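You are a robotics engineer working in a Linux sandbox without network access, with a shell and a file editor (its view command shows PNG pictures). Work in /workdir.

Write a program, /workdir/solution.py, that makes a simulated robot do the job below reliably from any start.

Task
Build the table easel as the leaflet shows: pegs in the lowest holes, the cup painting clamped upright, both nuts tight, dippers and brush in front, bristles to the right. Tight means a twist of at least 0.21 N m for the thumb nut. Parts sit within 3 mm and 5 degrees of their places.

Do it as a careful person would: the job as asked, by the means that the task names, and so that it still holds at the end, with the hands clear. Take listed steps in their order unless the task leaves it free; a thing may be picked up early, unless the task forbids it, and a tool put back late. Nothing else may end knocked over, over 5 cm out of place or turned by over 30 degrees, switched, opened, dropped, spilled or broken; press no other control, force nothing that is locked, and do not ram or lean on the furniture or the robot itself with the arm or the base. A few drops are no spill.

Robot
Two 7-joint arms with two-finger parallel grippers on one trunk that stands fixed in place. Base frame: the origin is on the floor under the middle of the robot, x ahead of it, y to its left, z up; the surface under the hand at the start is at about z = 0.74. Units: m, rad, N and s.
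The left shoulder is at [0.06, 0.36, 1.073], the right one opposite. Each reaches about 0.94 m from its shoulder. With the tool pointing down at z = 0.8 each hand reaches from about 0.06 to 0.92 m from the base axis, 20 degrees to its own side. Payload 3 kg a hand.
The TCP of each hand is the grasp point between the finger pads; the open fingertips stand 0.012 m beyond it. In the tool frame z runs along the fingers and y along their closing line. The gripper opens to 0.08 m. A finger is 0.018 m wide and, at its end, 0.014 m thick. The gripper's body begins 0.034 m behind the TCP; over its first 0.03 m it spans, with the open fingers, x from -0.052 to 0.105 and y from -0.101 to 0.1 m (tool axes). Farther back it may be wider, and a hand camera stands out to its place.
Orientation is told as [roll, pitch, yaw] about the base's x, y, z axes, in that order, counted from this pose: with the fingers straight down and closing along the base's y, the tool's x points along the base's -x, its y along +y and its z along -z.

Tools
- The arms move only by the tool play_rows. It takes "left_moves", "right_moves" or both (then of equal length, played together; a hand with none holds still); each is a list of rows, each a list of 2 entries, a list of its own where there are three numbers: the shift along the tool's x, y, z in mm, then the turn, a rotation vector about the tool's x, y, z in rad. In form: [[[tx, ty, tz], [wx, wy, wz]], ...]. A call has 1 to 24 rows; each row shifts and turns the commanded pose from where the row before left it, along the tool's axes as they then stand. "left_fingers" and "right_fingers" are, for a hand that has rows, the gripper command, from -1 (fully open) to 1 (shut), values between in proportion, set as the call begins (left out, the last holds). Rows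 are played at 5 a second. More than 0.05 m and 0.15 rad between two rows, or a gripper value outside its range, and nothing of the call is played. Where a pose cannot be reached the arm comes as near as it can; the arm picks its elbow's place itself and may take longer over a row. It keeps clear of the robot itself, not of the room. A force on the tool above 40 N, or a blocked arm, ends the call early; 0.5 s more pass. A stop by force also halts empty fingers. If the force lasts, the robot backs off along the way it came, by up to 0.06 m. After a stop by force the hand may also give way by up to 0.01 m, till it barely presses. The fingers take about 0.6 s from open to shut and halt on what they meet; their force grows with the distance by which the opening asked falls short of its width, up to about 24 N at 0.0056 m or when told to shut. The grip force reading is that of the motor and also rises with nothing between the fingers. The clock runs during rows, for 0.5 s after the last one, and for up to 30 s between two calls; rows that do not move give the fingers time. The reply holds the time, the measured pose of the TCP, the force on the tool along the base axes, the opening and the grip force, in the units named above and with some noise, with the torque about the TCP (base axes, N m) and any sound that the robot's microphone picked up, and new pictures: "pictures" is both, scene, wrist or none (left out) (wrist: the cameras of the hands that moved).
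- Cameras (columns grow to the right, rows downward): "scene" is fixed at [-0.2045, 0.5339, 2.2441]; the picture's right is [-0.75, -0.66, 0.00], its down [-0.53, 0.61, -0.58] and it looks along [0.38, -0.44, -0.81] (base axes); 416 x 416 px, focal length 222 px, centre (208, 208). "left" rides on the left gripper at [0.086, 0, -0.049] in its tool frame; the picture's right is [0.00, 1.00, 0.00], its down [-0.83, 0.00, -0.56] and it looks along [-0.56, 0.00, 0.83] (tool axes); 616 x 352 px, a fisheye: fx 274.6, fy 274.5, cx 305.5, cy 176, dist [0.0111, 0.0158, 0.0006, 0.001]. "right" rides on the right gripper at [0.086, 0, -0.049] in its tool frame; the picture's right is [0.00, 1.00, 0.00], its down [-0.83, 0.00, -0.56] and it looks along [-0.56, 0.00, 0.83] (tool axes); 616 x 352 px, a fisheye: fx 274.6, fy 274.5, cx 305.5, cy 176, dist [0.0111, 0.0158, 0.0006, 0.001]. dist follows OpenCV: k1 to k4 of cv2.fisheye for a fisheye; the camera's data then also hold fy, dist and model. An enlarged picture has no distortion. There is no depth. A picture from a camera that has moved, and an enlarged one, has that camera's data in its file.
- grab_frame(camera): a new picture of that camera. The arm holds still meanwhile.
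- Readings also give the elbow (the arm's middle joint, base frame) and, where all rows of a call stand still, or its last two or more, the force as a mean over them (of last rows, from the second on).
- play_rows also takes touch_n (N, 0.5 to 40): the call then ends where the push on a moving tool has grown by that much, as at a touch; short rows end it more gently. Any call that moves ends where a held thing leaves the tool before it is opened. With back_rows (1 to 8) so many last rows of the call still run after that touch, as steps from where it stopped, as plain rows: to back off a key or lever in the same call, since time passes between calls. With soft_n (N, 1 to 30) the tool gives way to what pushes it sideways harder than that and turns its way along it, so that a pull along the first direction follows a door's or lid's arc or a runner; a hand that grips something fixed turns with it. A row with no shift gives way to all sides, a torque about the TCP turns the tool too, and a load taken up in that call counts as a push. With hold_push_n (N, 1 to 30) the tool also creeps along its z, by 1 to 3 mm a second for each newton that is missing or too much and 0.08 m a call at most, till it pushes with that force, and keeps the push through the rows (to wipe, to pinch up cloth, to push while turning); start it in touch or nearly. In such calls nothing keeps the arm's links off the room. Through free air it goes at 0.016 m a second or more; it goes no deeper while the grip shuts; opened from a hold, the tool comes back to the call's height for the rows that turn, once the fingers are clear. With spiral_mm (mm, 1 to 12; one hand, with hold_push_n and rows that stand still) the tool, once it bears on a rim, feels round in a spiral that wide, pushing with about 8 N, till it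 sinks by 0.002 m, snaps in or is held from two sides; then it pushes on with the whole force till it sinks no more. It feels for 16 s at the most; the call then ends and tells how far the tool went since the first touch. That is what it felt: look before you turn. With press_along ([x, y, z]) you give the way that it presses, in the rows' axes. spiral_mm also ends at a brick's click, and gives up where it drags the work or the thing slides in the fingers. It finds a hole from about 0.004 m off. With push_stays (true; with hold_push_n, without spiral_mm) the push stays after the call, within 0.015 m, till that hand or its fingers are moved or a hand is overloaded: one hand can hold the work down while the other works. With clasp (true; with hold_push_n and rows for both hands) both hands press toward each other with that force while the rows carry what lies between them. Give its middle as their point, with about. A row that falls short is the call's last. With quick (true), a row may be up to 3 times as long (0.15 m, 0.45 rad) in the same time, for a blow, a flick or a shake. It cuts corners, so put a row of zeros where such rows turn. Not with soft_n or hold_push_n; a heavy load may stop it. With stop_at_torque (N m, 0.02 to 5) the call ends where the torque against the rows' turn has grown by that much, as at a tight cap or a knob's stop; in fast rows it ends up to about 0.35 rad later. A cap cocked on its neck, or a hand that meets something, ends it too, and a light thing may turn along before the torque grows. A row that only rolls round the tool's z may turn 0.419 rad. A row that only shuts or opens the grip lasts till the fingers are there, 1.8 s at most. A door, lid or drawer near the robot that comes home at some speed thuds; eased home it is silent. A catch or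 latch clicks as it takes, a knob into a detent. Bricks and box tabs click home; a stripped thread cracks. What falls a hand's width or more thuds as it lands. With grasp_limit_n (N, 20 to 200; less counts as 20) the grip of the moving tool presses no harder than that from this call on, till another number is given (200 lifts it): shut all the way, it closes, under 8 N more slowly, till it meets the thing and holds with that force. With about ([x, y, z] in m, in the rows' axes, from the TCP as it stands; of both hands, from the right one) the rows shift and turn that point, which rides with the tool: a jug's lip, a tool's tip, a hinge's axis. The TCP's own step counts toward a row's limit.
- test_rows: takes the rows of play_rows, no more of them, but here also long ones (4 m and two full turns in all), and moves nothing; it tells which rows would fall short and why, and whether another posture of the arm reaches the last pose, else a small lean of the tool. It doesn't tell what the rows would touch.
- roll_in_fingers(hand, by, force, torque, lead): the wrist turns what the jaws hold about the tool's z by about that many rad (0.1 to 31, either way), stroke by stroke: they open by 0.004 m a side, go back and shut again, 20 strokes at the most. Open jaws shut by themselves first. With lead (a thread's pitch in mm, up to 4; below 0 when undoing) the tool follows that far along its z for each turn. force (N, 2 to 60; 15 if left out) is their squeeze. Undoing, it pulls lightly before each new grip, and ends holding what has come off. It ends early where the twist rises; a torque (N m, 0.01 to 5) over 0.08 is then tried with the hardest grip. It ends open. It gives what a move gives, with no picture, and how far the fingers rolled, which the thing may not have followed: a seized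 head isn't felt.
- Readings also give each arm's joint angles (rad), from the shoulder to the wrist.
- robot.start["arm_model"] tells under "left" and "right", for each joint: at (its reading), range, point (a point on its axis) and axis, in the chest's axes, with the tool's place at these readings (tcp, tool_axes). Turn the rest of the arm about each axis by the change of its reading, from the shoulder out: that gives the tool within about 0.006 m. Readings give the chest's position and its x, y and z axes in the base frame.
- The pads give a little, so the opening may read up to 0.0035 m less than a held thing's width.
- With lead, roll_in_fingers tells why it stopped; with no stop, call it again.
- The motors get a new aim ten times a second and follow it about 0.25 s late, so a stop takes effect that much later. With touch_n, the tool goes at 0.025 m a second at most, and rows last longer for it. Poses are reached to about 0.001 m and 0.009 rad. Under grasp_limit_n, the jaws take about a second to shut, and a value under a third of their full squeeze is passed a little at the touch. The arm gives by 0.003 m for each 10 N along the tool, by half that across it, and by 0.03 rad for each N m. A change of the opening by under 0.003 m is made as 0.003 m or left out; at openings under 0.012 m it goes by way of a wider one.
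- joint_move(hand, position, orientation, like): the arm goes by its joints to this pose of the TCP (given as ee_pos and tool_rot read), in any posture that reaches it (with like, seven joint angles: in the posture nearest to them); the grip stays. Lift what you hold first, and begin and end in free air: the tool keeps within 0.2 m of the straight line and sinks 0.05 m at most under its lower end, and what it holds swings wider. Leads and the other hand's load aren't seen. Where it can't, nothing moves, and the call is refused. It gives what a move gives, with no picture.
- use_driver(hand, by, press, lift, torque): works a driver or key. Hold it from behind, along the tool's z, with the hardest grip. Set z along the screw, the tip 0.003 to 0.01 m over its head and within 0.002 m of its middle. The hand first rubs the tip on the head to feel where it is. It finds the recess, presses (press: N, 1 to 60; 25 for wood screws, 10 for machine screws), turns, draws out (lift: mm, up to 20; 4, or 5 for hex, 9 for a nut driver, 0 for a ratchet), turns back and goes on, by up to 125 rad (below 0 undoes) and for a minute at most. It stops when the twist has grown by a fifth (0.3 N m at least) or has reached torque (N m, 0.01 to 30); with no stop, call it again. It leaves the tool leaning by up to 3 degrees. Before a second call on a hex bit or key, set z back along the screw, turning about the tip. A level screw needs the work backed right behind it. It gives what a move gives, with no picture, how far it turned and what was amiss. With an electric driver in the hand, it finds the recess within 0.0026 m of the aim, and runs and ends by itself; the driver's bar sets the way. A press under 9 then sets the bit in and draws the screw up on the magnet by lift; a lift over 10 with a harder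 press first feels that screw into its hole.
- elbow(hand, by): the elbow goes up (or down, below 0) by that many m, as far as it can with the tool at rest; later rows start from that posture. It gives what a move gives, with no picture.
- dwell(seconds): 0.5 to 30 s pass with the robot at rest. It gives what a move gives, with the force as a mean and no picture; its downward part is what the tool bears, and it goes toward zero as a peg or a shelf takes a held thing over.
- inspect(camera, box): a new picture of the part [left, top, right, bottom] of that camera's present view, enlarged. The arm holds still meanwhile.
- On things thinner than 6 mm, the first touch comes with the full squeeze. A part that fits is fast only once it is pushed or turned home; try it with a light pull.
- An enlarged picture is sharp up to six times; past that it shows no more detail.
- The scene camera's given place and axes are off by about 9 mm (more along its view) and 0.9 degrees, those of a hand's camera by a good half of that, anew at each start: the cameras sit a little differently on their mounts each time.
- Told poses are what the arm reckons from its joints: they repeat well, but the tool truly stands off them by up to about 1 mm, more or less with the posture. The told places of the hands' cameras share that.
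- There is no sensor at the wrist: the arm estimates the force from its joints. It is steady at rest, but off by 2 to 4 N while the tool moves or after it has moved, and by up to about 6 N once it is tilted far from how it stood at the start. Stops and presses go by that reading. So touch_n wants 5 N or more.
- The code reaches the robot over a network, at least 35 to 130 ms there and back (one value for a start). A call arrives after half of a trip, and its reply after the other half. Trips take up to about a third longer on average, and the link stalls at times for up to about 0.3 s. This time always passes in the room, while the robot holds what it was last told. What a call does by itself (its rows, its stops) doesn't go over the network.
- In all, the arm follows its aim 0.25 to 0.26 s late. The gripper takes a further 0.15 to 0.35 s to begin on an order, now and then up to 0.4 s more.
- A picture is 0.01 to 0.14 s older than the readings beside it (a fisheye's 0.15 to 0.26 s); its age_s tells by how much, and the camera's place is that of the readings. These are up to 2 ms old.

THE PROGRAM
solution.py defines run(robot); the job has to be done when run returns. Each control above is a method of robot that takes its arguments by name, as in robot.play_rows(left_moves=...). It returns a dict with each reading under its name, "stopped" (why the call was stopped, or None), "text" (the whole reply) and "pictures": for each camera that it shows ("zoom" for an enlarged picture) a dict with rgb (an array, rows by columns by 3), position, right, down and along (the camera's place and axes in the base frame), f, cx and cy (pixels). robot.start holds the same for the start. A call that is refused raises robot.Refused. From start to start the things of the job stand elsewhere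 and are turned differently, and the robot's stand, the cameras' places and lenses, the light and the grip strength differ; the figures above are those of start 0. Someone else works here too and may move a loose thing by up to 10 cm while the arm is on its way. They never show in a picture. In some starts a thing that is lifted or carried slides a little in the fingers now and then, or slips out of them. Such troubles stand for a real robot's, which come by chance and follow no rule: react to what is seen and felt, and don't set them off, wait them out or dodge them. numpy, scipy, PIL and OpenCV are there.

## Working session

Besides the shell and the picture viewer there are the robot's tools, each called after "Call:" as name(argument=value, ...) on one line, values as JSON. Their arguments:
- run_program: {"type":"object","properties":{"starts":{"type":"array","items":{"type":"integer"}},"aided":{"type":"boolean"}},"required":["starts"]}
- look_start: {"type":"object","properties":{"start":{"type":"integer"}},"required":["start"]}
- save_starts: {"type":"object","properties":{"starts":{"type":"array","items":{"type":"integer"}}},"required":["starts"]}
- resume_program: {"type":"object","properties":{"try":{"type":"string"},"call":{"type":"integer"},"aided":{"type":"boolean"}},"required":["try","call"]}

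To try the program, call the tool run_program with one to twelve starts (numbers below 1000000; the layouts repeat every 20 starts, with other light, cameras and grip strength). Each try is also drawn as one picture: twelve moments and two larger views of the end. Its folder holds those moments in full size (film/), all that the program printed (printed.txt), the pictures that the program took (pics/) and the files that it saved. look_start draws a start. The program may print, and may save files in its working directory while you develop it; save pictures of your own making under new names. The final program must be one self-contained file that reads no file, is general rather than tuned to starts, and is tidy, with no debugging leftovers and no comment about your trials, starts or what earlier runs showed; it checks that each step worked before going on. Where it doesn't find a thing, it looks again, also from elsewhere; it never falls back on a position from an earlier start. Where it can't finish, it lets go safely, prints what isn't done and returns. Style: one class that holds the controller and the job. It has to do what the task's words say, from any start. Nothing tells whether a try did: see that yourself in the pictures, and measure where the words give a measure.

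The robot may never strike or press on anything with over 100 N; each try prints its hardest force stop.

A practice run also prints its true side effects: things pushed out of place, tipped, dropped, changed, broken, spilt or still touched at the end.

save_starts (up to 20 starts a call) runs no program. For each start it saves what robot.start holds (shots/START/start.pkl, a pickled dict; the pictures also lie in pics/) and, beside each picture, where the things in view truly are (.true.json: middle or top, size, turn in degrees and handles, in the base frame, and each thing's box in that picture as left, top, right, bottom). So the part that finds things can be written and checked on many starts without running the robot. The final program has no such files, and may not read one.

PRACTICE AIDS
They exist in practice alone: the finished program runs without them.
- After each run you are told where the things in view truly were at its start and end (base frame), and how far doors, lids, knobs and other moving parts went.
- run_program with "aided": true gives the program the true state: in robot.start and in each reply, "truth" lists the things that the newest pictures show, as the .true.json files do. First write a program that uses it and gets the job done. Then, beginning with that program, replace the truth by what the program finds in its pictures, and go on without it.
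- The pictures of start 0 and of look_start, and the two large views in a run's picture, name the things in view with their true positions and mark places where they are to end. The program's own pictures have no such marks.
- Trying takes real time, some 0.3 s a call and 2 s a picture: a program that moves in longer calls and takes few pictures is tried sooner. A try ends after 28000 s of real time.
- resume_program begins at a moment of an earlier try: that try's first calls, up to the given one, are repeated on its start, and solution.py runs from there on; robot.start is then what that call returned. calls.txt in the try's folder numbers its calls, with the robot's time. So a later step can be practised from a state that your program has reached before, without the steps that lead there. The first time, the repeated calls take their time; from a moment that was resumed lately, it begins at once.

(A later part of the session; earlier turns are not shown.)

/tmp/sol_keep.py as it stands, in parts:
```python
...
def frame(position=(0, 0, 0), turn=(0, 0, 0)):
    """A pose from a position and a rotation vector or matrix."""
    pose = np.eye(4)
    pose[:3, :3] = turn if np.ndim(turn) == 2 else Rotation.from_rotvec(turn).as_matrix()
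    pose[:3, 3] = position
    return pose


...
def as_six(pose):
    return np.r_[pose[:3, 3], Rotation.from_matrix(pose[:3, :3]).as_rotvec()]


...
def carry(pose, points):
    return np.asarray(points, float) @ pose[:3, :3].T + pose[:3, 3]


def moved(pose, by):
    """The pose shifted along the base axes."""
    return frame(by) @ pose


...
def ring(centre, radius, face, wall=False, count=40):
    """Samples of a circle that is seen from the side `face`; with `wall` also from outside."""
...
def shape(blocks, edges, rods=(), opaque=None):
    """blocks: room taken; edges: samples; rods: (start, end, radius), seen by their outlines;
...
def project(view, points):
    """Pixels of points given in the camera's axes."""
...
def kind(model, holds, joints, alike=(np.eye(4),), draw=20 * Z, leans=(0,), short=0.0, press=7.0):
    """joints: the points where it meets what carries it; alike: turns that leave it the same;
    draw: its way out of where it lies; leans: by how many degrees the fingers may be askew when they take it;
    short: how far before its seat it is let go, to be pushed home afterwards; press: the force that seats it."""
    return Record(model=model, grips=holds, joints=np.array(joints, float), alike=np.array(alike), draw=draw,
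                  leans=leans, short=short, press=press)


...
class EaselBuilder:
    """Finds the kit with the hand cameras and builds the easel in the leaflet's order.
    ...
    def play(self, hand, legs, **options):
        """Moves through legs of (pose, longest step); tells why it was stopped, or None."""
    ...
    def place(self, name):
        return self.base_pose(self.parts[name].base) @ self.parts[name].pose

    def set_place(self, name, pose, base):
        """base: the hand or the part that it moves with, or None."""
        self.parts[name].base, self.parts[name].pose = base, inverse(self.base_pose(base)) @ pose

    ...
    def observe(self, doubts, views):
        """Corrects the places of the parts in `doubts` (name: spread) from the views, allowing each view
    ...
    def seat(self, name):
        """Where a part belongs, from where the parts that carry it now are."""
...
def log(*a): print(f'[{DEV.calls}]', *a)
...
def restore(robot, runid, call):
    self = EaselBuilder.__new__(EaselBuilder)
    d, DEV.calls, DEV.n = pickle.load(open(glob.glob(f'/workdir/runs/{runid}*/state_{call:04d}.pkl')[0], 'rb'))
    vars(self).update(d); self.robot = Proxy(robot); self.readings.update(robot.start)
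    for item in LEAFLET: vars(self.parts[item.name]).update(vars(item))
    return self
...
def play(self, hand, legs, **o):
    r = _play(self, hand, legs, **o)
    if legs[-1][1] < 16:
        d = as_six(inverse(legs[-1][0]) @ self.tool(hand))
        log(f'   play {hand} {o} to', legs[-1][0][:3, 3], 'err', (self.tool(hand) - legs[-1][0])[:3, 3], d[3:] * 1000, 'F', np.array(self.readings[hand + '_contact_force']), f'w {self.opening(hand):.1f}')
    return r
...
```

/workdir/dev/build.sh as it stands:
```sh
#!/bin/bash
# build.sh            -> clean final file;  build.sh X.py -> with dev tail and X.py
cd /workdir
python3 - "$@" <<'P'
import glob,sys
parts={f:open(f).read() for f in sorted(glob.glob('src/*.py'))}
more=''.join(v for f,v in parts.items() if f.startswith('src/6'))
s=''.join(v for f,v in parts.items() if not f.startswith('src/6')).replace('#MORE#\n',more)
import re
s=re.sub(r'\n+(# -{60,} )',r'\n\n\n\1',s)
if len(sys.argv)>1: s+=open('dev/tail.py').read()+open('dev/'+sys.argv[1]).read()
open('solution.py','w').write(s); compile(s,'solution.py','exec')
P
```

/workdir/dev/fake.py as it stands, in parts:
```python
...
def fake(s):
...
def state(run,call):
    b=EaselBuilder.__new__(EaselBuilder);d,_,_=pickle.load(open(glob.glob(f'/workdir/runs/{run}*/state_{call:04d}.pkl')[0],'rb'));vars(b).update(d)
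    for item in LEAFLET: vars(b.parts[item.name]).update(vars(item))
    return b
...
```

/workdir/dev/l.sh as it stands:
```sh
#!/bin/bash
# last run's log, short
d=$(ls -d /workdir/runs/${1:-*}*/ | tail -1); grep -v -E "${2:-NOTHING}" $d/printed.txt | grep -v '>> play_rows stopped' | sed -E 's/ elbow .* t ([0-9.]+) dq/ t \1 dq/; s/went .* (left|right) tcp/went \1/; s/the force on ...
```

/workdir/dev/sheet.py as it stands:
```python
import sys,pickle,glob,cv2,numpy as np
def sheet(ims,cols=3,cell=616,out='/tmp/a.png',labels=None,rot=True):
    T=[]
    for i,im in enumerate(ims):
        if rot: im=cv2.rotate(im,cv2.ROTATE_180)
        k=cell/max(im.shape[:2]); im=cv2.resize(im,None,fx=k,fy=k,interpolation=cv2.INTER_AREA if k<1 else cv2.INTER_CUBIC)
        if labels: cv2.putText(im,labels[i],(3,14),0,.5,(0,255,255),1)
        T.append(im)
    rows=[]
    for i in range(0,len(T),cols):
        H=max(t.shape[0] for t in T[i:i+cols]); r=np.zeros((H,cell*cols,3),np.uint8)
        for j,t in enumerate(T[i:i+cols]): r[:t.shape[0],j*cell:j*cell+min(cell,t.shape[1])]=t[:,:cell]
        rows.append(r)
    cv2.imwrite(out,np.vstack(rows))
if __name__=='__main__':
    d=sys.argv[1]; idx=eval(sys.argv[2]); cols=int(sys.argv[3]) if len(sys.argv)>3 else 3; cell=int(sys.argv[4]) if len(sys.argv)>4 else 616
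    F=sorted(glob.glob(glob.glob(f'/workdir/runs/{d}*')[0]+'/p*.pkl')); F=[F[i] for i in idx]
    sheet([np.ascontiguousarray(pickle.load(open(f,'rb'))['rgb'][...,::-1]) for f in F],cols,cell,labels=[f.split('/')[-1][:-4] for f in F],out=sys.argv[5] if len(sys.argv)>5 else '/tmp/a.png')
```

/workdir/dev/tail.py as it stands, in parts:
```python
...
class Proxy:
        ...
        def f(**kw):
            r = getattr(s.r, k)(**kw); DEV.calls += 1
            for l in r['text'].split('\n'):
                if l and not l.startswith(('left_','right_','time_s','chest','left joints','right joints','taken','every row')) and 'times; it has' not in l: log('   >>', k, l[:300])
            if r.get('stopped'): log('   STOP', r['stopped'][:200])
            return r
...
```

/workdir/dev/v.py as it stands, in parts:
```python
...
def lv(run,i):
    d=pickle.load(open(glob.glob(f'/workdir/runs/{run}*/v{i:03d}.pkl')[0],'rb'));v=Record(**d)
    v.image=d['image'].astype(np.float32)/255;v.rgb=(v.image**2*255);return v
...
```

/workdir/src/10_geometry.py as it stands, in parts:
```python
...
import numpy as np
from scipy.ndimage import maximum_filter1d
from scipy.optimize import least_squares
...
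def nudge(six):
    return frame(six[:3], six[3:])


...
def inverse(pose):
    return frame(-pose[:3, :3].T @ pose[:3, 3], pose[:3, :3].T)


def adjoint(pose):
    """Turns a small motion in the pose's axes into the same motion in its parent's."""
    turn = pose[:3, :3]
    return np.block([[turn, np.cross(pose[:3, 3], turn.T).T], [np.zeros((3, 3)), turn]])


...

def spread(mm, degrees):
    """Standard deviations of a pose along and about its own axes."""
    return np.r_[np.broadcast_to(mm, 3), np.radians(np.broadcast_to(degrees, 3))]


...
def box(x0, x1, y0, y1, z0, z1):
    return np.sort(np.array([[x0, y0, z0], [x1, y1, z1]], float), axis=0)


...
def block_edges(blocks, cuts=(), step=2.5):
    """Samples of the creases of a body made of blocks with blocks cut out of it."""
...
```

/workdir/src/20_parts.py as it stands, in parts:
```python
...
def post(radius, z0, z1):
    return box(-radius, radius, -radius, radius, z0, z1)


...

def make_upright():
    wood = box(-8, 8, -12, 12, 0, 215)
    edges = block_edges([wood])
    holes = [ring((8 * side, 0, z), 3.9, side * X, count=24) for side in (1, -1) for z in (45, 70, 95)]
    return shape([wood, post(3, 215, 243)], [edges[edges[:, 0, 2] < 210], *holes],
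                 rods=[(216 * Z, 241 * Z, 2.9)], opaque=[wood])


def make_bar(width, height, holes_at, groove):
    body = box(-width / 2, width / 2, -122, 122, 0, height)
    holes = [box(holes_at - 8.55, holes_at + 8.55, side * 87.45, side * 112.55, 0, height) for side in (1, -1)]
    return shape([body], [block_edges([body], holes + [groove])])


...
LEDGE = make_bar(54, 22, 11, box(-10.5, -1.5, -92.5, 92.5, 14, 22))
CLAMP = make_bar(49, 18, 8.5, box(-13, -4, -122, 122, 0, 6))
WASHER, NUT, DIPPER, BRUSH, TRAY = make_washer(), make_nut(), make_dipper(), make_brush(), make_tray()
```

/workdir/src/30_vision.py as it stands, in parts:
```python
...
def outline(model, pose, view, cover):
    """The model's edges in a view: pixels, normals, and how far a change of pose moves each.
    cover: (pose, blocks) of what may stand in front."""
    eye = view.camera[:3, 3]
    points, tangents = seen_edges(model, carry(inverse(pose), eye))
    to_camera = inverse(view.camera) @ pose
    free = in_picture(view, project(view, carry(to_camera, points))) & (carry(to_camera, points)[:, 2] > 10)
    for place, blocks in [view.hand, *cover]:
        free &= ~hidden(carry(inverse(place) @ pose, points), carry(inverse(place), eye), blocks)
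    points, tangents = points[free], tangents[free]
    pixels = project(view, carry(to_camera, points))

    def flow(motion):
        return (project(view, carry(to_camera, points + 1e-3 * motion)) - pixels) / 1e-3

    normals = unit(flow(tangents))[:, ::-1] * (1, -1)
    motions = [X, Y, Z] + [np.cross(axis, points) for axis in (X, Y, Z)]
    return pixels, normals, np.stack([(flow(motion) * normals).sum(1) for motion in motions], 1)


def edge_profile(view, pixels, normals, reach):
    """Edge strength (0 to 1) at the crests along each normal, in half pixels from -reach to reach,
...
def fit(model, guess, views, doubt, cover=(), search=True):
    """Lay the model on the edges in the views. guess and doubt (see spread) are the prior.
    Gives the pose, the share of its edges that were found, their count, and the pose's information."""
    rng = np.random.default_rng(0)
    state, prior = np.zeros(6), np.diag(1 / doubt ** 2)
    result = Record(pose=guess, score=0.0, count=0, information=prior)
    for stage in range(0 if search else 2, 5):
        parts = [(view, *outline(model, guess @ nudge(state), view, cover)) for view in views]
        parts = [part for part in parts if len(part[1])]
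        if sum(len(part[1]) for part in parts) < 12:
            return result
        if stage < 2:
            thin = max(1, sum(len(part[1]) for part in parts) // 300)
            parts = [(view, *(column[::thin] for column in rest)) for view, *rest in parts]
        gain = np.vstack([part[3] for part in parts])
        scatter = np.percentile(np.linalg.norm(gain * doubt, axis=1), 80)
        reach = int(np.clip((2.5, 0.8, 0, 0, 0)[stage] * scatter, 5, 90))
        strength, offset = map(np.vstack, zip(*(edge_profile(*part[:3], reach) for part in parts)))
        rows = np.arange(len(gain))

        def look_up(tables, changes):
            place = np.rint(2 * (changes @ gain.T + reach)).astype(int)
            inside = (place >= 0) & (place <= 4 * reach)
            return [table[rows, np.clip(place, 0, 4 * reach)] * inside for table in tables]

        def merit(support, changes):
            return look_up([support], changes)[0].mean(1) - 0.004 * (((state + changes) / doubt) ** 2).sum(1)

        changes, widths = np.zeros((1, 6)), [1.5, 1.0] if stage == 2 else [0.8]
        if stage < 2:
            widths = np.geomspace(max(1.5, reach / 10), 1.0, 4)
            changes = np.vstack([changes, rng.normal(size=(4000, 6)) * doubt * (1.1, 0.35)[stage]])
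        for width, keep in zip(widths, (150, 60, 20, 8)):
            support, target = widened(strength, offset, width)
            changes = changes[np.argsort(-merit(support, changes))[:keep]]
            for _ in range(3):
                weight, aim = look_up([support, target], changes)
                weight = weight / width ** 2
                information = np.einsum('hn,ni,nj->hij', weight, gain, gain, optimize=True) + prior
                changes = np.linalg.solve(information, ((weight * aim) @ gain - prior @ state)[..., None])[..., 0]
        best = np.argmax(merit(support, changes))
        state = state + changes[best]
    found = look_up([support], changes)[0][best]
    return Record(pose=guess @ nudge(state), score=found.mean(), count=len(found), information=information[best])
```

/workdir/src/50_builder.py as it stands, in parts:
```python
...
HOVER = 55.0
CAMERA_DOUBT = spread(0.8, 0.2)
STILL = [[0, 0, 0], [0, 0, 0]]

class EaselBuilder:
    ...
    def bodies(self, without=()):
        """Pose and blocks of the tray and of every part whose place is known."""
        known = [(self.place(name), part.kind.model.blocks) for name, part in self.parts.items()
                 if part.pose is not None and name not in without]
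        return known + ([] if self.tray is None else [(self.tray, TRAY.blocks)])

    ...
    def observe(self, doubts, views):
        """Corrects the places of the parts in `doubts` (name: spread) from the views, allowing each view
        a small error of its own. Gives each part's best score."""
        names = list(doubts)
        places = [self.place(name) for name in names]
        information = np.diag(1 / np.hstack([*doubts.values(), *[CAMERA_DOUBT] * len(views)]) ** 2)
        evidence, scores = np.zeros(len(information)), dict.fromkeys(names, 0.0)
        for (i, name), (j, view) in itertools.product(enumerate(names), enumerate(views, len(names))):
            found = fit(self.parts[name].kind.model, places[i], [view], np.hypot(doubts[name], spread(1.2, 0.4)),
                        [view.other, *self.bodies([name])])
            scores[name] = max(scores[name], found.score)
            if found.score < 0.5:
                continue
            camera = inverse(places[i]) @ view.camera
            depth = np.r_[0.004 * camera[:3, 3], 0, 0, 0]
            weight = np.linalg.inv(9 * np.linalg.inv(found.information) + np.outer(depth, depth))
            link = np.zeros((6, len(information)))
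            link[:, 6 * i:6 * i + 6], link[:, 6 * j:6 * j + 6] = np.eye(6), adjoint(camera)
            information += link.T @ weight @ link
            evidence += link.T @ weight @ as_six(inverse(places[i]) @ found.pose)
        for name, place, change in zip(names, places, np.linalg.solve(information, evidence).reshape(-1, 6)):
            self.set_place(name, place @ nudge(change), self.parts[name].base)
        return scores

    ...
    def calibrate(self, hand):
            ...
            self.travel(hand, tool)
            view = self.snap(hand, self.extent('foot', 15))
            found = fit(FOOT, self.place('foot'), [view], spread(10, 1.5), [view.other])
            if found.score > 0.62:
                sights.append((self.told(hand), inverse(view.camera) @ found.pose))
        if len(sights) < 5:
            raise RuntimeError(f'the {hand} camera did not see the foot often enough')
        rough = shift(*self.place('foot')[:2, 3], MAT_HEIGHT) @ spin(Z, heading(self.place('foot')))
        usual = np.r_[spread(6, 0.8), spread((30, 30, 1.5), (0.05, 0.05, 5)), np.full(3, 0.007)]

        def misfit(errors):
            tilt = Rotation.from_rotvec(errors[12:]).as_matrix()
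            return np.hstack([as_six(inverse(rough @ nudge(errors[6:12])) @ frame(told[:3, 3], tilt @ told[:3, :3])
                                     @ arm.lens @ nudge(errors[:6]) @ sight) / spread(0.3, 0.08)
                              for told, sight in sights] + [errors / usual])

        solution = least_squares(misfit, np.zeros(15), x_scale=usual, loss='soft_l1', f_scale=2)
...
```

```bash
cd /workdir; ls runs; dev/l.sh 015; cat dev/fake.py dev/v.py; ls runs/015_start3 shots/3 shots/3/pics; cat shots/3/pics/000_scene.true.json | head -c 2500
```

```text
002_start1
003_start0
004_start0
005_start0
006_start3
007_start0
008_start0
009_start0
010_start16
011_start16
012_start3
013_start3
014_start3
015_start3
[50] TAKE right upright left 10.1 [884.04 269.2  956.  ] [  0.   -45.    -0.12] opening 40
[51]    went left [844. 269. 995.] tw 51 lean 0.09 t 105.7 dq 0.02
[52]    fit v17 UPRIGHT score 0.74 n 242 change [ 4.55 -2.86 -0.95 -0.15  0.25 -0.56]
[52]    obs right upright [886.98 266.95 755.92] [-0.08  0.52 -0.26]
[53]    play left {'left_fingers': 0.0} to [867.78 267.34 977.32] err [0.62 1.16 0.28] [ 0.48 -3.    6.57] F [ 0.6 -1.3  1. ] w 40.0
[54]    play left {'touch_n': 7} to [888.8  267.22 955.92] err [0.8  0.48 0.08] [-0.93 -3.    5.15] F [ 0.6 -0.7  1.3] w 40.0
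[55]    fingers left 0 24.0 22.9 F [ 0.7 -1.1  1.7]
[56]    play left {} to [889.13 267.27 991.91] err [ 0.77 -0.17 -0.61] [-0.93 -3.    5.15] F [-0.4  0.2 -0.9] w 24.0
[56] PUT right upright
[57]    went right [ 460. -360. 1102.] tw -45 lean 0.01 t 116.5 dq 0.01
[60]    went left [ 760.  -69. 1008.] tw 108 lean 0.67 t 122.0 dq 0.05
[61]    play left {} to [760.08 -69.64 992.82] err [0.62 0.44 0.98] [-2.91  2.37 -2.82] F [ 0.  -1.  -0.4] w 24.0
[63]    went right [ 704. -275.  890.] tw 30 lean 0.65 t 129.3 dq 0.16
[66]    went right [ 759. -283.  890.] tw 51 lean 0.66 t 132.0 dq 0.02
[67]    fit v18 UPRIGHT score 0.74 n 108 change [ 4.06  4.05  2.1  -0.06 -0.91 -0.26]
[67]    fit v19 UPRIGHT score 0.80 n 109 change [ 2.27  3.96  2.3   0.75 -1.23 -0.04]
[67]    fit v18 FOOT score 0.85 n 259 change [ 1.32  1.82  0.85  0.11 -0.38  0.17]
[67]    fit v19 FOOT score 0.86 n 329 change [-0.57  1.07  1.45  0.22 -0.32  0.21]
[67]    obs right upright [759.31 -67.57 795.1 ] [-0.29 -0.45 29.52]
[67]    obs foot [679.35  -0.89 752.71] [-0.06 -0.13 29.64]
[68]    play left {} to [760.98 -71.87 985.49] err [0.02 0.37 0.31] [-0.61 -5.57 -6.24] F [ 2.8 -0.9  0.9] w 24.0
[69]    STOP stopped in row 9 (left hand): touch
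[69]    play left {'touch_n': 6} to [761.   -71.87 976.49] err [0.2  0.37 5.51] [-1.32 -6.56 -6.95] F [ 2.9 -0.2  0.7] w 24.0
[70]    play left {} to [760.97 -71.87 991.49] err [-0.17  0.17 -0.29] [-1.18  3.38  2.35] F [ 2.1 -1.   0.2] w 24.0
[70] Traceback (most recent call last):
  File "solution.py", line 1247, in steps
    for n in names: b.install(n, b.site if n == 'foot' else None)
                    ~~~~~~~~~^^^^^^^^^^^^^^^^^^^^^^^^^^^^^^^^^^^^
  File "solution.py", line 1203, in g
    r = f(self, *a, **k)
  File "solution.py", line 1156, in install
    self.put(name, plan.turn, site)
    ~~~~~~~~^^^^^^^^^^^^^^^^^^^^^^^
  File "solution.py", line 1203, in g
    r = f(self, *a, **k)
  File "solution.py", line 1144, in put
    raise RuntimeError(f'the {name} stopped {left:.0f} mm short')
RuntimeError: the right upright stopped 27 mm short

[70] === STATE crash robot time 137.8 real 114
import subprocess,pickle,json,glob
subprocess.run('cp /workdir/solution.py /tmp/sol_keep.py; /workdir/dev/build.sh; cp /workdir/solution.py /tmp/sol_clean.py; cp /tmp/sol_keep.py /workdir/solution.py',shell=True)
exec(compile(open('/tmp/sol_clean.py').read(),'/tmp/sol_clean.py','exec'))
np.set_printoptions(precision=2,suppress=True,linewidth=220)
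def show(T): return f"{T[:3,3]} {Rotation.from_matrix(T[:3,:3]).as_euler('xyz',degrees=True)}"
def truth(s):
    out={}
    for h in('scene','left','right'):
        for t in json.load(open(f'/workdir/shots/{s}/pics/000_{h}.true.json'))['things']: out[(t['name'],tuple(t['centre']))]=t
    return list(out.values())
def fake(s):
    b=EaselBuilder(Record(start=pickle.load(open(f'/workdir/shots/{s}/start.pkl','rb'))));tr=truth(s)
    g=lambda n:[t for t in tr if t['name']==n]
    P=lambda t:shift(t['centre'][0]*1000,t['centre'][1]*1000,752)@spin(Z,t['yaw']+90)
    p=g('small cup painting')[0];u=g('easel upright')[0];b.tray=P(p)
    for n,part in b.parts.items():
        if part.holder: b.set_place(n,b.tray@shift(*part.holder),None)
    for n,k in(('foot','easel foot'),('ledge','dark easel ledge'),('clamp','easel clamp bar'),('rail','easel head rail')): b.set_place(n,P(g(k)[0]),None)
    for n,k in(('nut','thumb nut'),('dipper','small steel dipper')):
        for side,t in zip(('right','left'),sorted(g(k),key=lambda t:-t['centre'][1])): b.set_place(f'{side} {n}',P(t),None)
    return b
def dry(b,easel,verbose=False):
    keep={n:(p.pose,p.base) for n,p in b.parts.items()};out={}
    for n,p in b.parts.items():
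        goal=easel if n=='foot' else b.seat(n)
        pl=b.plan(n,b.place(n),goal,p.entry if n!='foot' else 10*Z)
        out[n]=pl;b.set_place(n,goal,None)
        if verbose and pl: print(n,pl.hand,'%.1f'%pl.cost,show(pl.tool@DOWN),'|',show(goal@pl.turn@pl.grip.pose@DOWN))
    for n,p in b.parts.items(): p.pose,p.base=keep[n]
    return out
NAMES=['body1','body2','blackbox','stalk','link7','bump','camera','wrist1','wrist2','forearm','disc']+['fing']*6
def why(b,hand,name,tools,opening):
    arm=b.arms[hand];best=[]
    mv=np.hstack([arm_solids(arm,tools),solids(tools,finger_blocks(opening))])
    obs={n:solids(b.place(n),p.kind.model.blocks)[0] for n,p in b.parts.items() if n!=name and p.pose is not None}
    obs['tray']=solids(b.tray,TRAY.blocks)[0];obs['room']=solids(b.tray,ROOM_BLOCKS)[0]
    for k in range(mv.shape[1]):
        for n,o in obs.items():
            c=clearance(mv[:,k:k+1],o).min()
            if c<(3 if k>10 else 10): best.append((round(c,1),NAMES[k],n))
    return f"strain {strain(arm,tools).max():.2f} "+str([(float(a),x,y) for a,x,y in sorted(best)[:4]])
def upto(b,easel,name):
    for n,p in b.parts.items():
        if n==name: break
        b.set_place(n,easel if n=='foot' else b.seat(n),None)
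def state(run,call):
    b=EaselBuilder.__new__(EaselBuilder);d,_,_=pickle.load(open(glob.glob(f'/workdir/runs/{run}*/state_{call:04d}.pkl')[0],'rb'));vars(b).update(d)
    for item in LEAFLET: vars(b.parts[item.name]).update(vars(item))
    return b
def lv(run,i):
    d=pickle.load(open(glob.glob(f'/workdir/runs/{run}*/v{i:03d}.pkl')[0],'rb'));v=Record(**d)
    v.image=d['image'].astype(np.float32)/255;return v
"""python3 dev/v.py RUN 'idx list' cols cell [nofit|crop|name]  -> /tmp/a.png with the fits drawn"""
import sys
exec(open('/workdir/dev/off.py').read())
def lv(run,i):
    d=pickle.load(open(glob.glob(f'/workdir/runs/{run}*/v{i:03d}.pkl')[0],'rb'));v=Record(**d)
    v.image=d['image'].astype(np.float32)/255;v.rgb=(v.image**2*255);return v
def drawv(v,fits,k=2,crop=False):
    im=cv2.resize(np.ascontiguousarray((v.image[...,::-1]**1.5*255).astype(np.uint8)),None,fx=k,fy=k,interpolation=cv2.INTER_CUBIC);A=[]
    for f in fits:
        u,n,_=outline(globals()[f['name']],f['pose'],v,f.get('cover',()))
        if not len(u): continue
        s,o=edge_profile(v,u,n,5);s=widened(s,o,.8)[0][:,10];A.append(u)
        for a,b in zip(u,s): cv2.circle(im,tuple(np.round((a+.5)*k-.5).astype(int)),1,(0,255,0) if b>.4 else (0,0,255),-1)
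    if crop and A:
        A=np.vstack(A)*k;lo=np.maximum(A.min(0)-40,0).astype(int);hi=(A.max(0)+40).astype(int);im=im[lo[1]:hi[1],lo[0]:hi[0]]
    return np.ascontiguousarray(im)
if __name__=='__main__' and len(sys.argv)>2:
    a=sys.argv;idx=list(eval(a[2]));mode=a[5] if len(a)>5 else ''
    ims=[]
    for i in idx:
        v=lv(a[1],i);F=[] if mode=='nofit' else v.fits
        if len(F)>6: F=[f for f in F if f['score']>.55]
        ims.append(drawv(v,F,2,mode=='crop'))
    sheet(ims,int(a[3]) if len(a)>3 else 3,int(a[4]) if len(a)>4 else 616,labels=[f'v{i}' for i in idx])
runs/015_start3:
calls.txt
film
film.png
pics
printed.txt
solution.py
state_0070.pkl
v017.pkl
v018.pkl
v019.pkl

shots/3:
pics
start.pkl

shots/3/pics:
000_left.json
000_left.png
000_left.true.json
000_right.json
000_right.png
000_right.true.json
000_scene.json
000_scene.png
000_scene.true.json
{"time_s": 0.0, "things": [{"name": "easel foot", "centre": [0.693, -0.003, 0.771], "size": [0.24, 0.16, 0.039], "yaw": 88.0, "tilt": 0, "foot_top_z": [0.752, 0.791], "box": [143, 202, 173, 227]}, {"name": "easel upright", "centre": [0.889, 0.367, 0.877], "size": [0.024, 0.016, 0.243], "yaw": -91.0, "tilt": 0, "foot_top_z": [0.756, 0.999], "box": [87, 209, 102, 229]}, {"name": "ledge peg", "centre": [0.808, -0.192, 0.768], "size": [0.014, 0.014, 0.038], "yaw": -91.0, "tilt": 93, "foot_top_z": [0.76, 0.775]}, {"name": "thick washer", "centre": [0.806, -0.322, 0.763], "size": [0.022, 0.022, 0.003], "yaw": -91.0, "tilt": 0, "foot_top_z": [0.762, 0.765]}, {"name": "small steel dipper", "centre": [0.721, -0.321, 0.767], "size": [0.036, 0.036, 0.03], "yaw": -91.0, "tilt": 0, "foot_top_z": [0.752, 0.782]}, {"name": "easel upright", "centre": [0.887, 0.267, 0.877], "size": [0.024, 0.016, 0.243], "yaw": -91.0, "tilt":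 0, "foot_top_z": [0.756, 0.999], "box": [101, 202, 114, 222]}, {"name": "ledge peg", "centre": [0.807, -0.252, 0.768], "size": [0.014, 0.014, 0.038], "yaw": -91.0, "tilt": 93, "foot_top_z": [0.76, 0.775]}, {"name": "thick washer", "centre": [0.806, -0.382, 0.763], "size": [0.022, 0.022, 0.003], "yaw": -91.0, "tilt": 0, "foot_top_z": [0.762, 0.765]}, {"name": "small steel dipper", "centre": [0.721, -0.381, 0.767], "size": [0.036, 0.036, 0.03], "yaw": -91.0, "tilt": 0, "foot_top_z": [0.752, 0.782]}, {"name": "dark easel ledge", "centre": [0.599, 0.353, 0.76], "size": [0.244, 0.054, 0.022], "yaw": -87.0, "tilt": 15, "foot_top_z": [0.74, 0.779], "box": [105, 256, 116, 267]}, {"name": "small cup painting", "centre": [0.891, -0.293, 0.817], "size": [0.18, 0.004, 0.13], "yaw": -91.0, "tilt": 0, "foot_top_z": [0.752, 0.882], "box": [158, 175, 176, 192]}, {"name": "easel clamp bar", "centre": [0.745, 0.331, 0.761], "size": [0.244, 0.049, 0.018], "yaw": 85.0, "tilt": 0, "foot_top_z": [0.752, 0.77], "box": [97, 231, 120, 250]}, {"name": "easel head rail", "centre": [0.821, 0.303, 0.758], "size": [0.236, 0.024, 0.012], "yaw": -91.0, "tilt": 0, "foot_top_z": [0.752, 0.764], "box": [98, 224, 121, 240]}, {"name": "black study brush", "centre": [0.642, -0.28, 0.768], "size": [0.22, 0.011, 0.009], "yaw": -91.0, "tilt": 0, "foot_top_z": [0.764, 0.773]}, {"name": "thumb nut", "centre": [0.706, -0.18, 0.76], "size": [0.028, 0.028, 0.016], "yaw": 99.0, "tilt": 0, "foot_top_z": [0.752, 0.768]}, {"name": "thumb nut", "centre": [0.708, -0.258, 0.76], "size": [0.028, 0.028, 0
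```

View /workdir/start0/pics/000_scene.png

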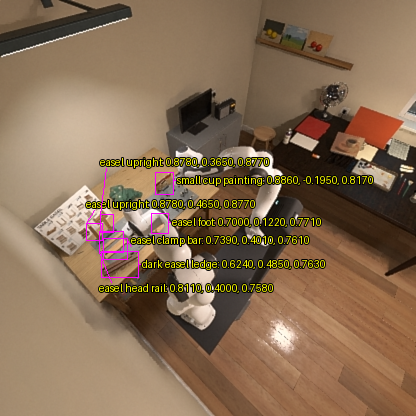

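```bash
cd /workdir; cp -r src /tmp/src_bak1; python3 - <<'P'
import re
def sub(f,a,b,n=1):
    s=open(f).read(); assert s.count(a)>=1,(f,a); 
    if n==1: assert s.count(a)==1,(f,a,s.count(a))
    open(f,'w').write(s.replace(a,b))
g='src/10_geometry.py'
sub(g,'''def spread(mm, degrees):
    """Standard deviations of a pose along and about its own axes."""
    return np.r_[np.broadcast_to(mm, 3), np.radians(np.broadcast_to(degrees, 3))]
''','''def sizes(mm, degrees):
    return np.r_[np.broadcast_to(mm, 3), np.radians(np.broadcast_to(degrees, 3))]


def spread(mm, degrees, axes=np.eye(4)):
    """The covariance of a pose that errs by so much along and about the given axes (its own if left out)."""
    root = adjoint(axes) * sizes(mm, degrees)
    return root @ root.T
''')
sub(g,"from scipy.ndimage","from scipy.linalg import block_diag\nfrom scipy.ndimage")
v='src/30_vision.py'
sub(v,'''"""The model's edges in a view: pixels, normals, and how far a change of pose moves each.''','''"""The model's edges in a view: pixels, normals, how far a change of pose moves each, and their points.''')
sub(v,"for motion in motions], 1)\n","for motion in motions], 1), points\n")
sub(v,'''    Gives the pose, the share of its edges that were found, their count, and the pose's information."""''','''    Gives the pose, the share of its edges that were found, their points, and what they tell about
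    the change from the guess (as information and evidence)."""''')
sub(v,'''    state, prior = np.zeros(6), np.diag(1 / doubt ** 2)
    result = Record(pose=guess, score=0.0, count=0, information=prior)
''','''    state, prior, root = np.zeros(6), np.linalg.inv(doubt), np.linalg.cholesky(doubt)
''')
sub(v,"            return result\n","            return Record(pose=guess, score=0.0, points=[])\n")
sub(v,"gain * doubt, axis=1","gain @ root, axis=1")
sub(v,"(((state + changes) / doubt) ** 2).sum(1)","((state + changes) @ prior * (state + changes)).sum(1)")
sub(v,"rng.normal(size=(4000, 6)) * doubt * (1.1, 0.35)[stage]","rng.normal(size=(4000, 6)) @ root.T * (1.1, 0.35)[stage]")
sub(v,"edge_profile(*part[:3], reach)","edge_profile(*part[:3], reach)")
sub(v,'''    return Record(pose=guess @ nudge(state), score=found.mean(), count=len(found), information=information[best])
''','''    return Record(pose=guess @ nudge(state), score=found.mean(), points=np.vstack([part[4] for part in parts]),
                  information=information[best] - prior, evidence=information[best] @ state)


def left_after(doubt, eyes, point):
    """What is left of the doubt (3 x 3) about a point once it has been seen from one of the eyes."""
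    rays = (point - eyes)[..., None]
    square = (rays ** 2).sum(-2, keepdims=True)
    across = np.eye(3) - rays * rays.swapaxes(-1, -2) / square
    return np.linalg.inv(np.linalg.inv(doubt) + (1000 ** 2 * across + 70 ** 2 * np.eye(3)) / square)
''')
b='src/50_builder.py'
s=open(b).read()
i=s.index("        information = np.diag(1 / np.hstack([*doubts"); j=s.index("        for name, place, change in zip(names")
s=s[:i]+'''        information = np.linalg.inv(block_diag(*doubts.values(), *[CAMERA_DOUBT] * len(views)))
        evidence, scores = np.zeros(len(information)), dict.fromkeys(names, 0.0)
        for (i, name), (j, view) in itertools.product(enumerate(names), enumerate(views, len(names))):
            found = fit(self.parts[name].kind.model, places[i], [view], doubts[name] + spread(1.2, 0.4),
                        [view.other, *self.bodies([name])])
            scores[name] = max(scores[name], found.score)
            if found.score < 0.5:
                continue
            camera = inverse(places[i]) @ view.camera
            size = np.linalg.norm(found.points.std(0))
            depth = np.r_[(0.003 + 0.25 / size) * (camera[:3, 3] - found.points.mean(0)), 0, 0, 0]
            blur = np.linalg.inv(9 * np.eye(6) + found.information @ (np.outer(depth, depth) + MODEL_DOUBT))
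            link = np.zeros((6, len(information)))
            link[:, 6 * i:6 * i + 6], link[:, 6 * j:6 * j + 6] = np.eye(6), adjoint(camera)
            information += link.T @ blur @ found.information @ link
            evidence += link.T @ blur @ found.evidence
'''+s[j:]
s=s.replace("CAMERA_DOUBT = spread(0.8, 0.2)\n","CAMERA_DOUBT, MODEL_DOUBT = spread(0.8, 0.2), spread(0.1, 0.05)\n")
s=s.replace("usual = np.r_[spread(6, 0.8), spread((30, 30, 1.5), (0.05, 0.05, 5)),","usual = np.r_[sizes(6, 0.8), sizes((30, 30, 1.5), (0.05, 0.05, 5)),").replace("/ spread(0.3, 0.08)","/ sizes(0.3, 0.08)")
open(b,'w').write(s)
p='src/20_parts.py'
sub(p,'''    edges = block_edges([wood])
''','''    edges = block_edges([wood])
    foot = block_edges([box(-6.5, 6.5, -10.5, 10.5, 0, 1), box(-8, 8, -12, 12, 1.5, 3)], step=1.5)
''')
sub(p,"box(-13, -4, -122, 122, 0, 6)","box(-20, 0, -122, 122, 0, 5)")
P
python3 dev/v.py 015 '[18,19]' 2 800 nofit; sed -n 1,40p dev/off.py; grep -n "outline(\|\.count\|count=" dev/*.py | head -20
```

```text
"""offline helpers on top of the source parts"""
import glob,pickle,sys,json
for f in sorted(glob.glob('/workdir/src/[123]*.py')): exec(compile(open(f).read(),f,'exec'))
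sys.path.insert(0,'/workdir/dev')
from sheet import sheet
np.set_printoptions(precision=2,suppress=True,linewidth=200)
K6=np.array([1,1,1,1000,1000,1000])
def mkview(p,fix=np.eye(4)):
    told=frame(np.array(p['position'])*1000,Rotation.from_matrix(np.c_[p['right'],p['down'],p['along']]).as_matrix())
    tool=frame(p['tcp']*1000,p['R']);w=p['width']*500
    im=cv2.GaussianBlur(np.sqrt(p['rgb'].astype(np.float32)/255),(0,0),.7)
    return Record(image=im,rgb=p['rgb'],told=told,camera=told@fix,f=p['f'],centre=np.array([p['cx'],p['cy']])-.5,dist=p.get('dist'),tool=tool,grain=0.015,raw=p,
        hand=(tool,np.array([box(-16,16,s*(w-6),s*(w+32),-40,18) for s in(-1,1)])))
def loadv(run,i,fix=np.eye(4)):
    return mkview(pickle.load(open(glob.glob(f'/workdir/runs/{run}*/p{i:03d}_*.pkl')[0],'rb')),fix)
def draw(v,items,k=2,crop=False,cover=()):
    im=cv2.resize(np.ascontiguousarray(((v.rgb[...,::-1]/255)**.75*255).astype(np.uint8)),None,fx=k,fy=k,interpolation=cv2.INTER_CUBIC);A=[]
    for m,T in items:
        u,n,_=outline(m,T,v,cover)
        if not len(u): continue
        s,o=edge_profile(v,u,n,5);s=widened(s,o,.8)[0][:,10];A.append(u)
        for a,b in zip(u,s): cv2.circle(im,tuple(np.round((a+.5)*k-.5).astype(int)),1,(0,255,0) if b>.4 else (0,0,255),-1)
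    if crop and A:
        A=np.vstack(A)*k;lo=np.maximum(A.min(0)-40,0).astype(int);hi=(A.max(0)+40).astype(int);im=im[lo[1]:hi[1],lo[0]:hi[0]]
    return np.ascontiguousarray(im)
def show(T): return f"{T[:3,3]} {Rotation.from_matrix(T[:3,:3]).as_euler('xyz',degrees=True)}"
def shot(s,h):
    st=pickle.load(open(f'/workdir/shots/{s}/start.pkl','rb'));p=dict(st['pictures'][h])
    p['tcp']=np.array(st[h+'_ee_pos']);p['R']=Rotation.from_euler('xyz',st[h+'_tool_rot']).as_matrix()@np.diag([-1.,1,-1]);p['width']=.08
    return mkview(p)
def truth(s):
    out={}
    for h in('scene','left','right'):
        for t in json.load(open(f'/workdir/shots/{s}/pics/000_{h}.true.json'))['things']: out[(t['name'],tuple(t['centre']))]=t
    return list(out.values())
dev/off.py:19:        u,n,_=outline(m,T,v,cover)
dev/tail.py:32:            v.dump['fits'].append(dict(name=name, guess=guess, pose=r.pose, score=r.score, doubt=doubt, cover=list(cover), count=r.count))
dev/tail.py:34:            if not DEV.quiet: log(f'   fit v{v.n} {name} score {r.score:.2f} n {r.count} change', as_six(inverse(guess) @ r.pose) * [1, 1, 1, 57.3, 57.3, 57.3])
dev/v.py:10:        u,n,_=outline(globals()[f['name']],f['pose'],v,f.get('cover',()))
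```

View /tmp/a.png

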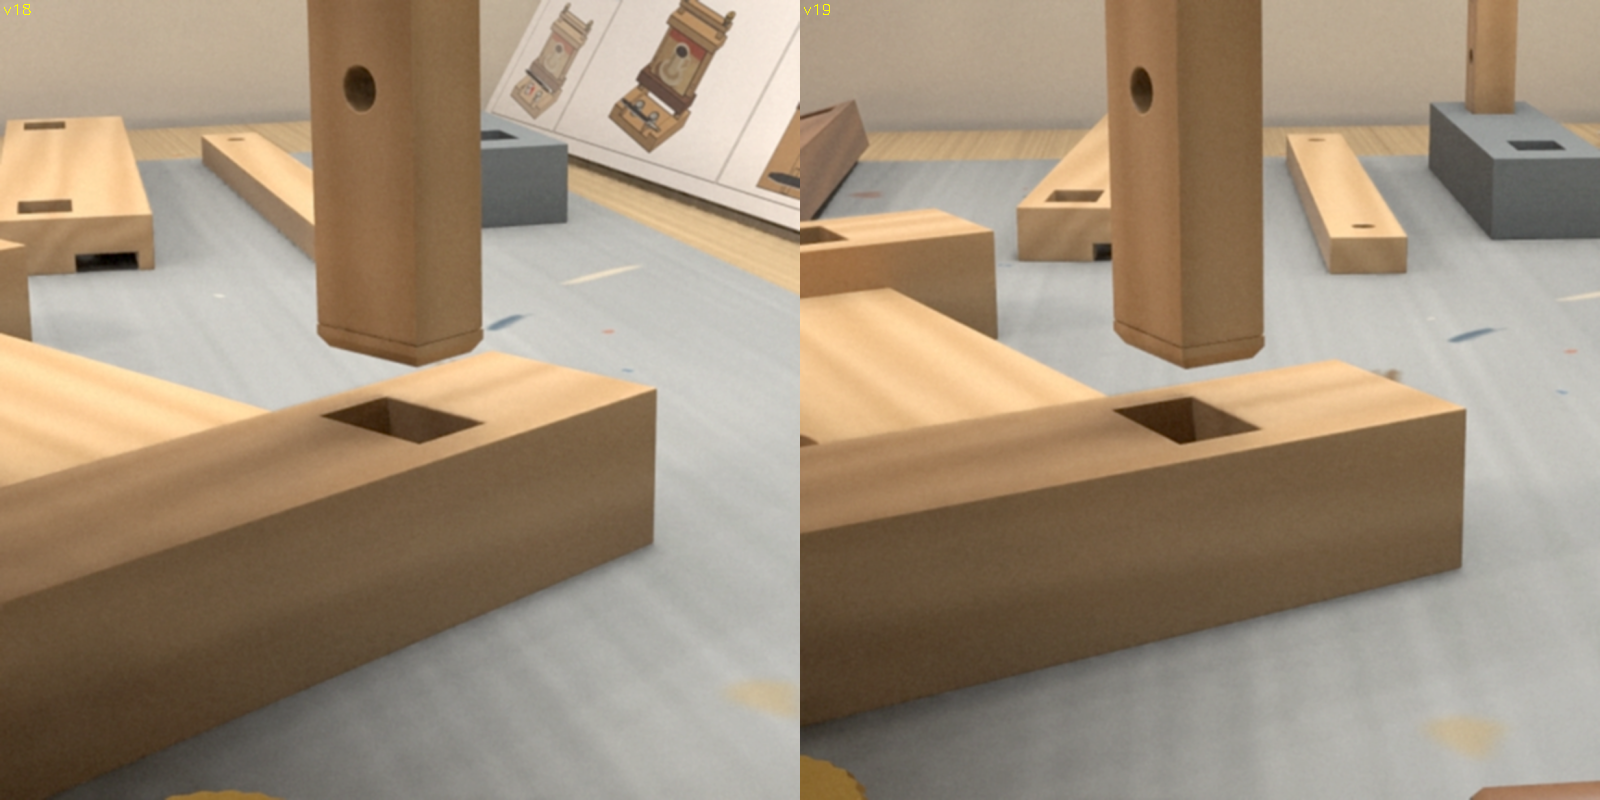

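```bash
cd /workdir; sed -i 's/u,n,_=outline/u,n,_,_=outline/' dev/off.py dev/v.py; sed -i 's/count=r.count/count=len(r.points)/; s/n {r.count}/n {len(r.points)}/' dev/tail.py
cat > /tmp/t1.py <<'P'
exec(open('/workdir/dev/v.py').read().split("if __name__")[0])
ims=[]
for i in (18,19):
    v=lv('015',i);f=v.fits[0];T=f['pose']
    c=project(v,carry(inverse(v.camera)@T,np.array([0,0,3.])))
    x,y=c.astype(int);im=v.image[y-40:y+30,x-70:x+70]
    ims.append(cv2.resize((im[...,::-1]**1.5*255).astype(np.uint8),None,fx=8,fy=8,interpolation=cv2.INTER_CUBIC))
    print(v.image.shape,v.f,np.linalg.norm(v.camera[:3,3]-T[:3,3]))
cv2.imwrite('/tmp/a.png',np.vstack(ims))
P
python3 /tmp/t1.py
```

```text
(616, 616, 3) 1430.2 320.15547343316126
(616, 616, 3) 1416.7 319.2625112535007
```

View /tmp/a.png

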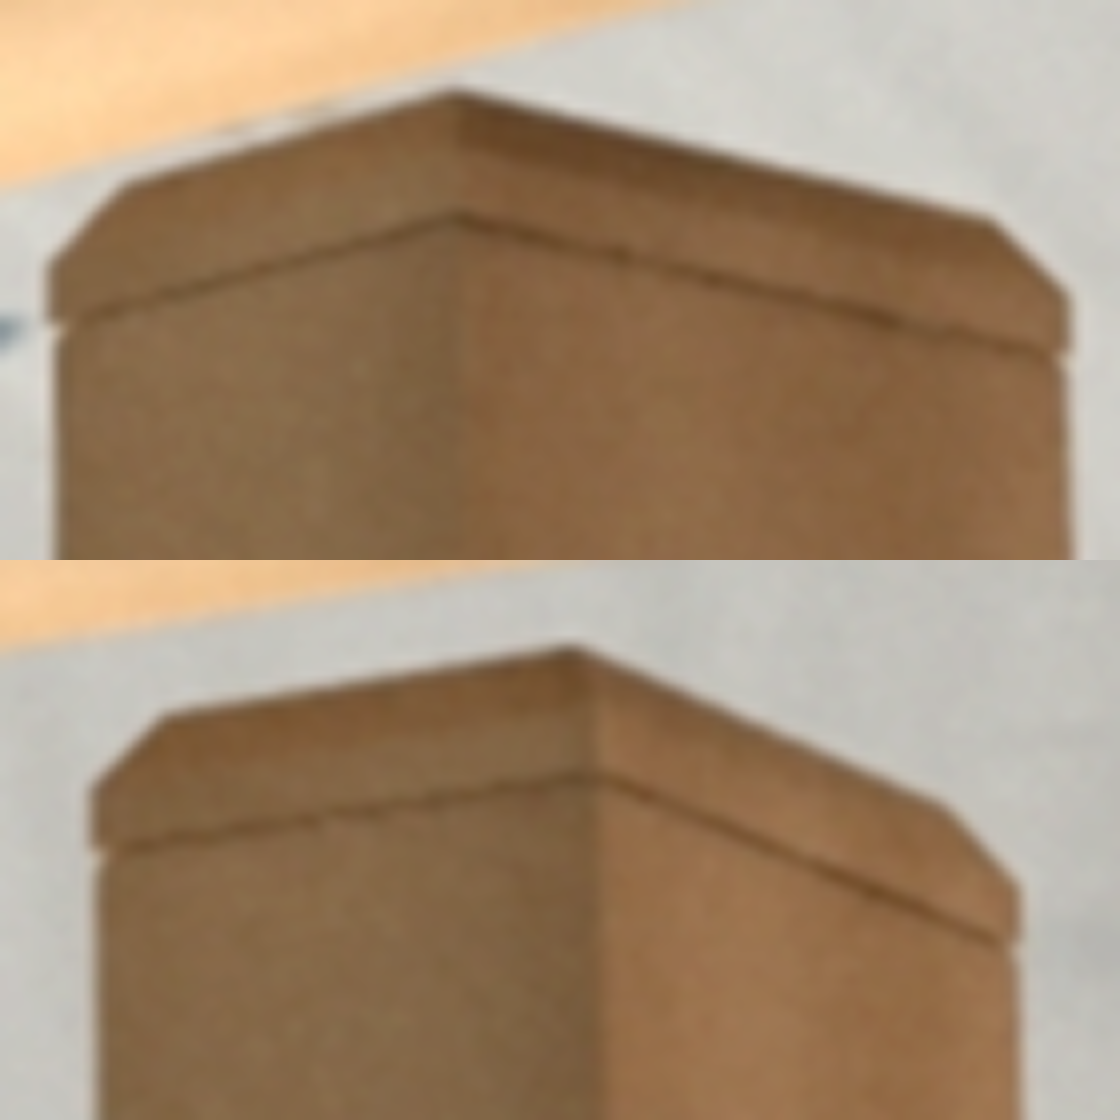

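```bash
cd /workdir; python3 - <<'P'
def sub(f,a,b):
    s=open(f).read(); assert s.count(a)==1,(f,a,s.count(a))
    open(f,'w').write(s.replace(a,b))
s=open('src/20_parts.py').read()
i=s.index("def make_upright");j=s.index("def make_bar")
s=s[:i]+'''def make_upright():
    shaft, tip = box(-7.8, 7.8, -11.8, 11.8, 1.5, 212), box(-6.5, 6.5, -10.5, 10.5, 0, 1.5)
    sides, end = block_edges([shaft]), block_edges([tip], step=1.5)
    holes = [ring((8 * side, 0, z), 3.9, side * X, count=24) for side in (1, -1) for z in (45, 70, 95)]
    return shape([box(-8, 8, -12, 12, 0, 215), post(3, 215, 243)], [sides[sides[:, 1, 2] > 0.5], end[end[:, 0, 2] == 0], *holes],
                 rods=[(216 * Z, 241 * Z, 2.9)], opaque=[shaft, tip])


'''+s[j:]
open('src/20_parts.py','w').write(s)
P
cat > /tmp/t2.py <<'P'
exec(open('/workdir/dev/fake.py').read())
b=state('015',70);V=[lv('015',18),lv('015',19)]
T=V[0].fits[0]['guess'];F=V[0].fits[1]['guess']
tool=V[0].other[0]
for views in (V,V[:1],V[1:]):
    b.set_place('foot',F,None);b.set_place('right upright',T,None)
    sc=b.observe({'right upright':spread((2,.7,2),(.2,2,.4),inverse(T)@tool),'foot':spread((1.5,1.5,.5),(.1,.1,.5))},views)
    print(sc,as_six(inverse(b.seat('right upright'))@b.place('right upright'))*[1,1,1,57.3,57.3,57.3], as_six(inverse(T)@b.place('right upright'))*[1,1,1,57.3,57.3,57.3],as_six(inverse(F)@b.place('foot'))*[1,1,1,57.3,57.3,57.3])
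P
python3 /tmp/t2.py
```

```text
{'right upright': np.float32(0.79138786), 'foot': np.float32(0.8619422)} [ 0.94  1.66 38.08  0.09 -0.55  0.03] [ 1.28  0.8   1.19  0.13 -0.78 -0.1 ] [-0.07 -0.01  0.01  0.05 -0.09  0.1 ]
{'right upright': np.float32(0.71800303), 'foot': np.float32(0.84877574)} [ 0.1   1.01 38.3   0.03 -0.51  0.04] [ 0.99  0.37  1.32  0.05 -0.7  -0.07] [ 0.42  0.19 -0.08  0.03 -0.05  0.12]
{'right upright': np.float32(0.79138786), 'foot': np.float32(0.8619422)} [ 0.62  0.92 38.17 -0.02 -0.41  0.11] [ 0.84  0.16  1.19  0.02 -0.6  -0.02] [-0.22  0.09 -0.05  0.04 -0.05  0.1 ]
```

```bash
cd /workdir; cat > dev/x.py <<'P'
def run(robot):
    b = restore(robot, '015', 70); EaselBuilder.play = _play
    hand = 'left'; part = b.parts['right upright']; T0 = b.tool(hand); tip = part.pose
    def err(goal):
        e = (b.tool(hand) @ tip)[:3, 3] - (goal @ tip)[:3, 3]
        return e, as_six(b.tool(hand) @ inverse(goal))[3:]
    for mode in ('plain', 'plain', 'fix t', 'fix t', 'fix tr', 'fix tr'):
        b.play(hand, [(moved(T0, 25 * Z), 10)]); bias = np.zeros(3); rb = np.zeros(3); log(mode)
        for h in (16, 10, 5, 1, -2, -5):
            goal = moved(T0, h * Z)
            p = (goal @ tip)[:3, 3]
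            aim = frame(p - bias) @ frame(turn=-rb) @ frame(-p) @ goal
            b.play(hand, [(aim, 3)])
            e, r = err(goal); log('  ', h, e, r * 1000, 'tcp', (b.tool(hand) - aim)[:3, 3], np.array(b.readings['left_joint angles']) * 1000)
            if mode != 'plain': bias += e
            if mode == 'fix tr': rb += r
P
dev/build.sh x.py
```

```text
(no output)
```

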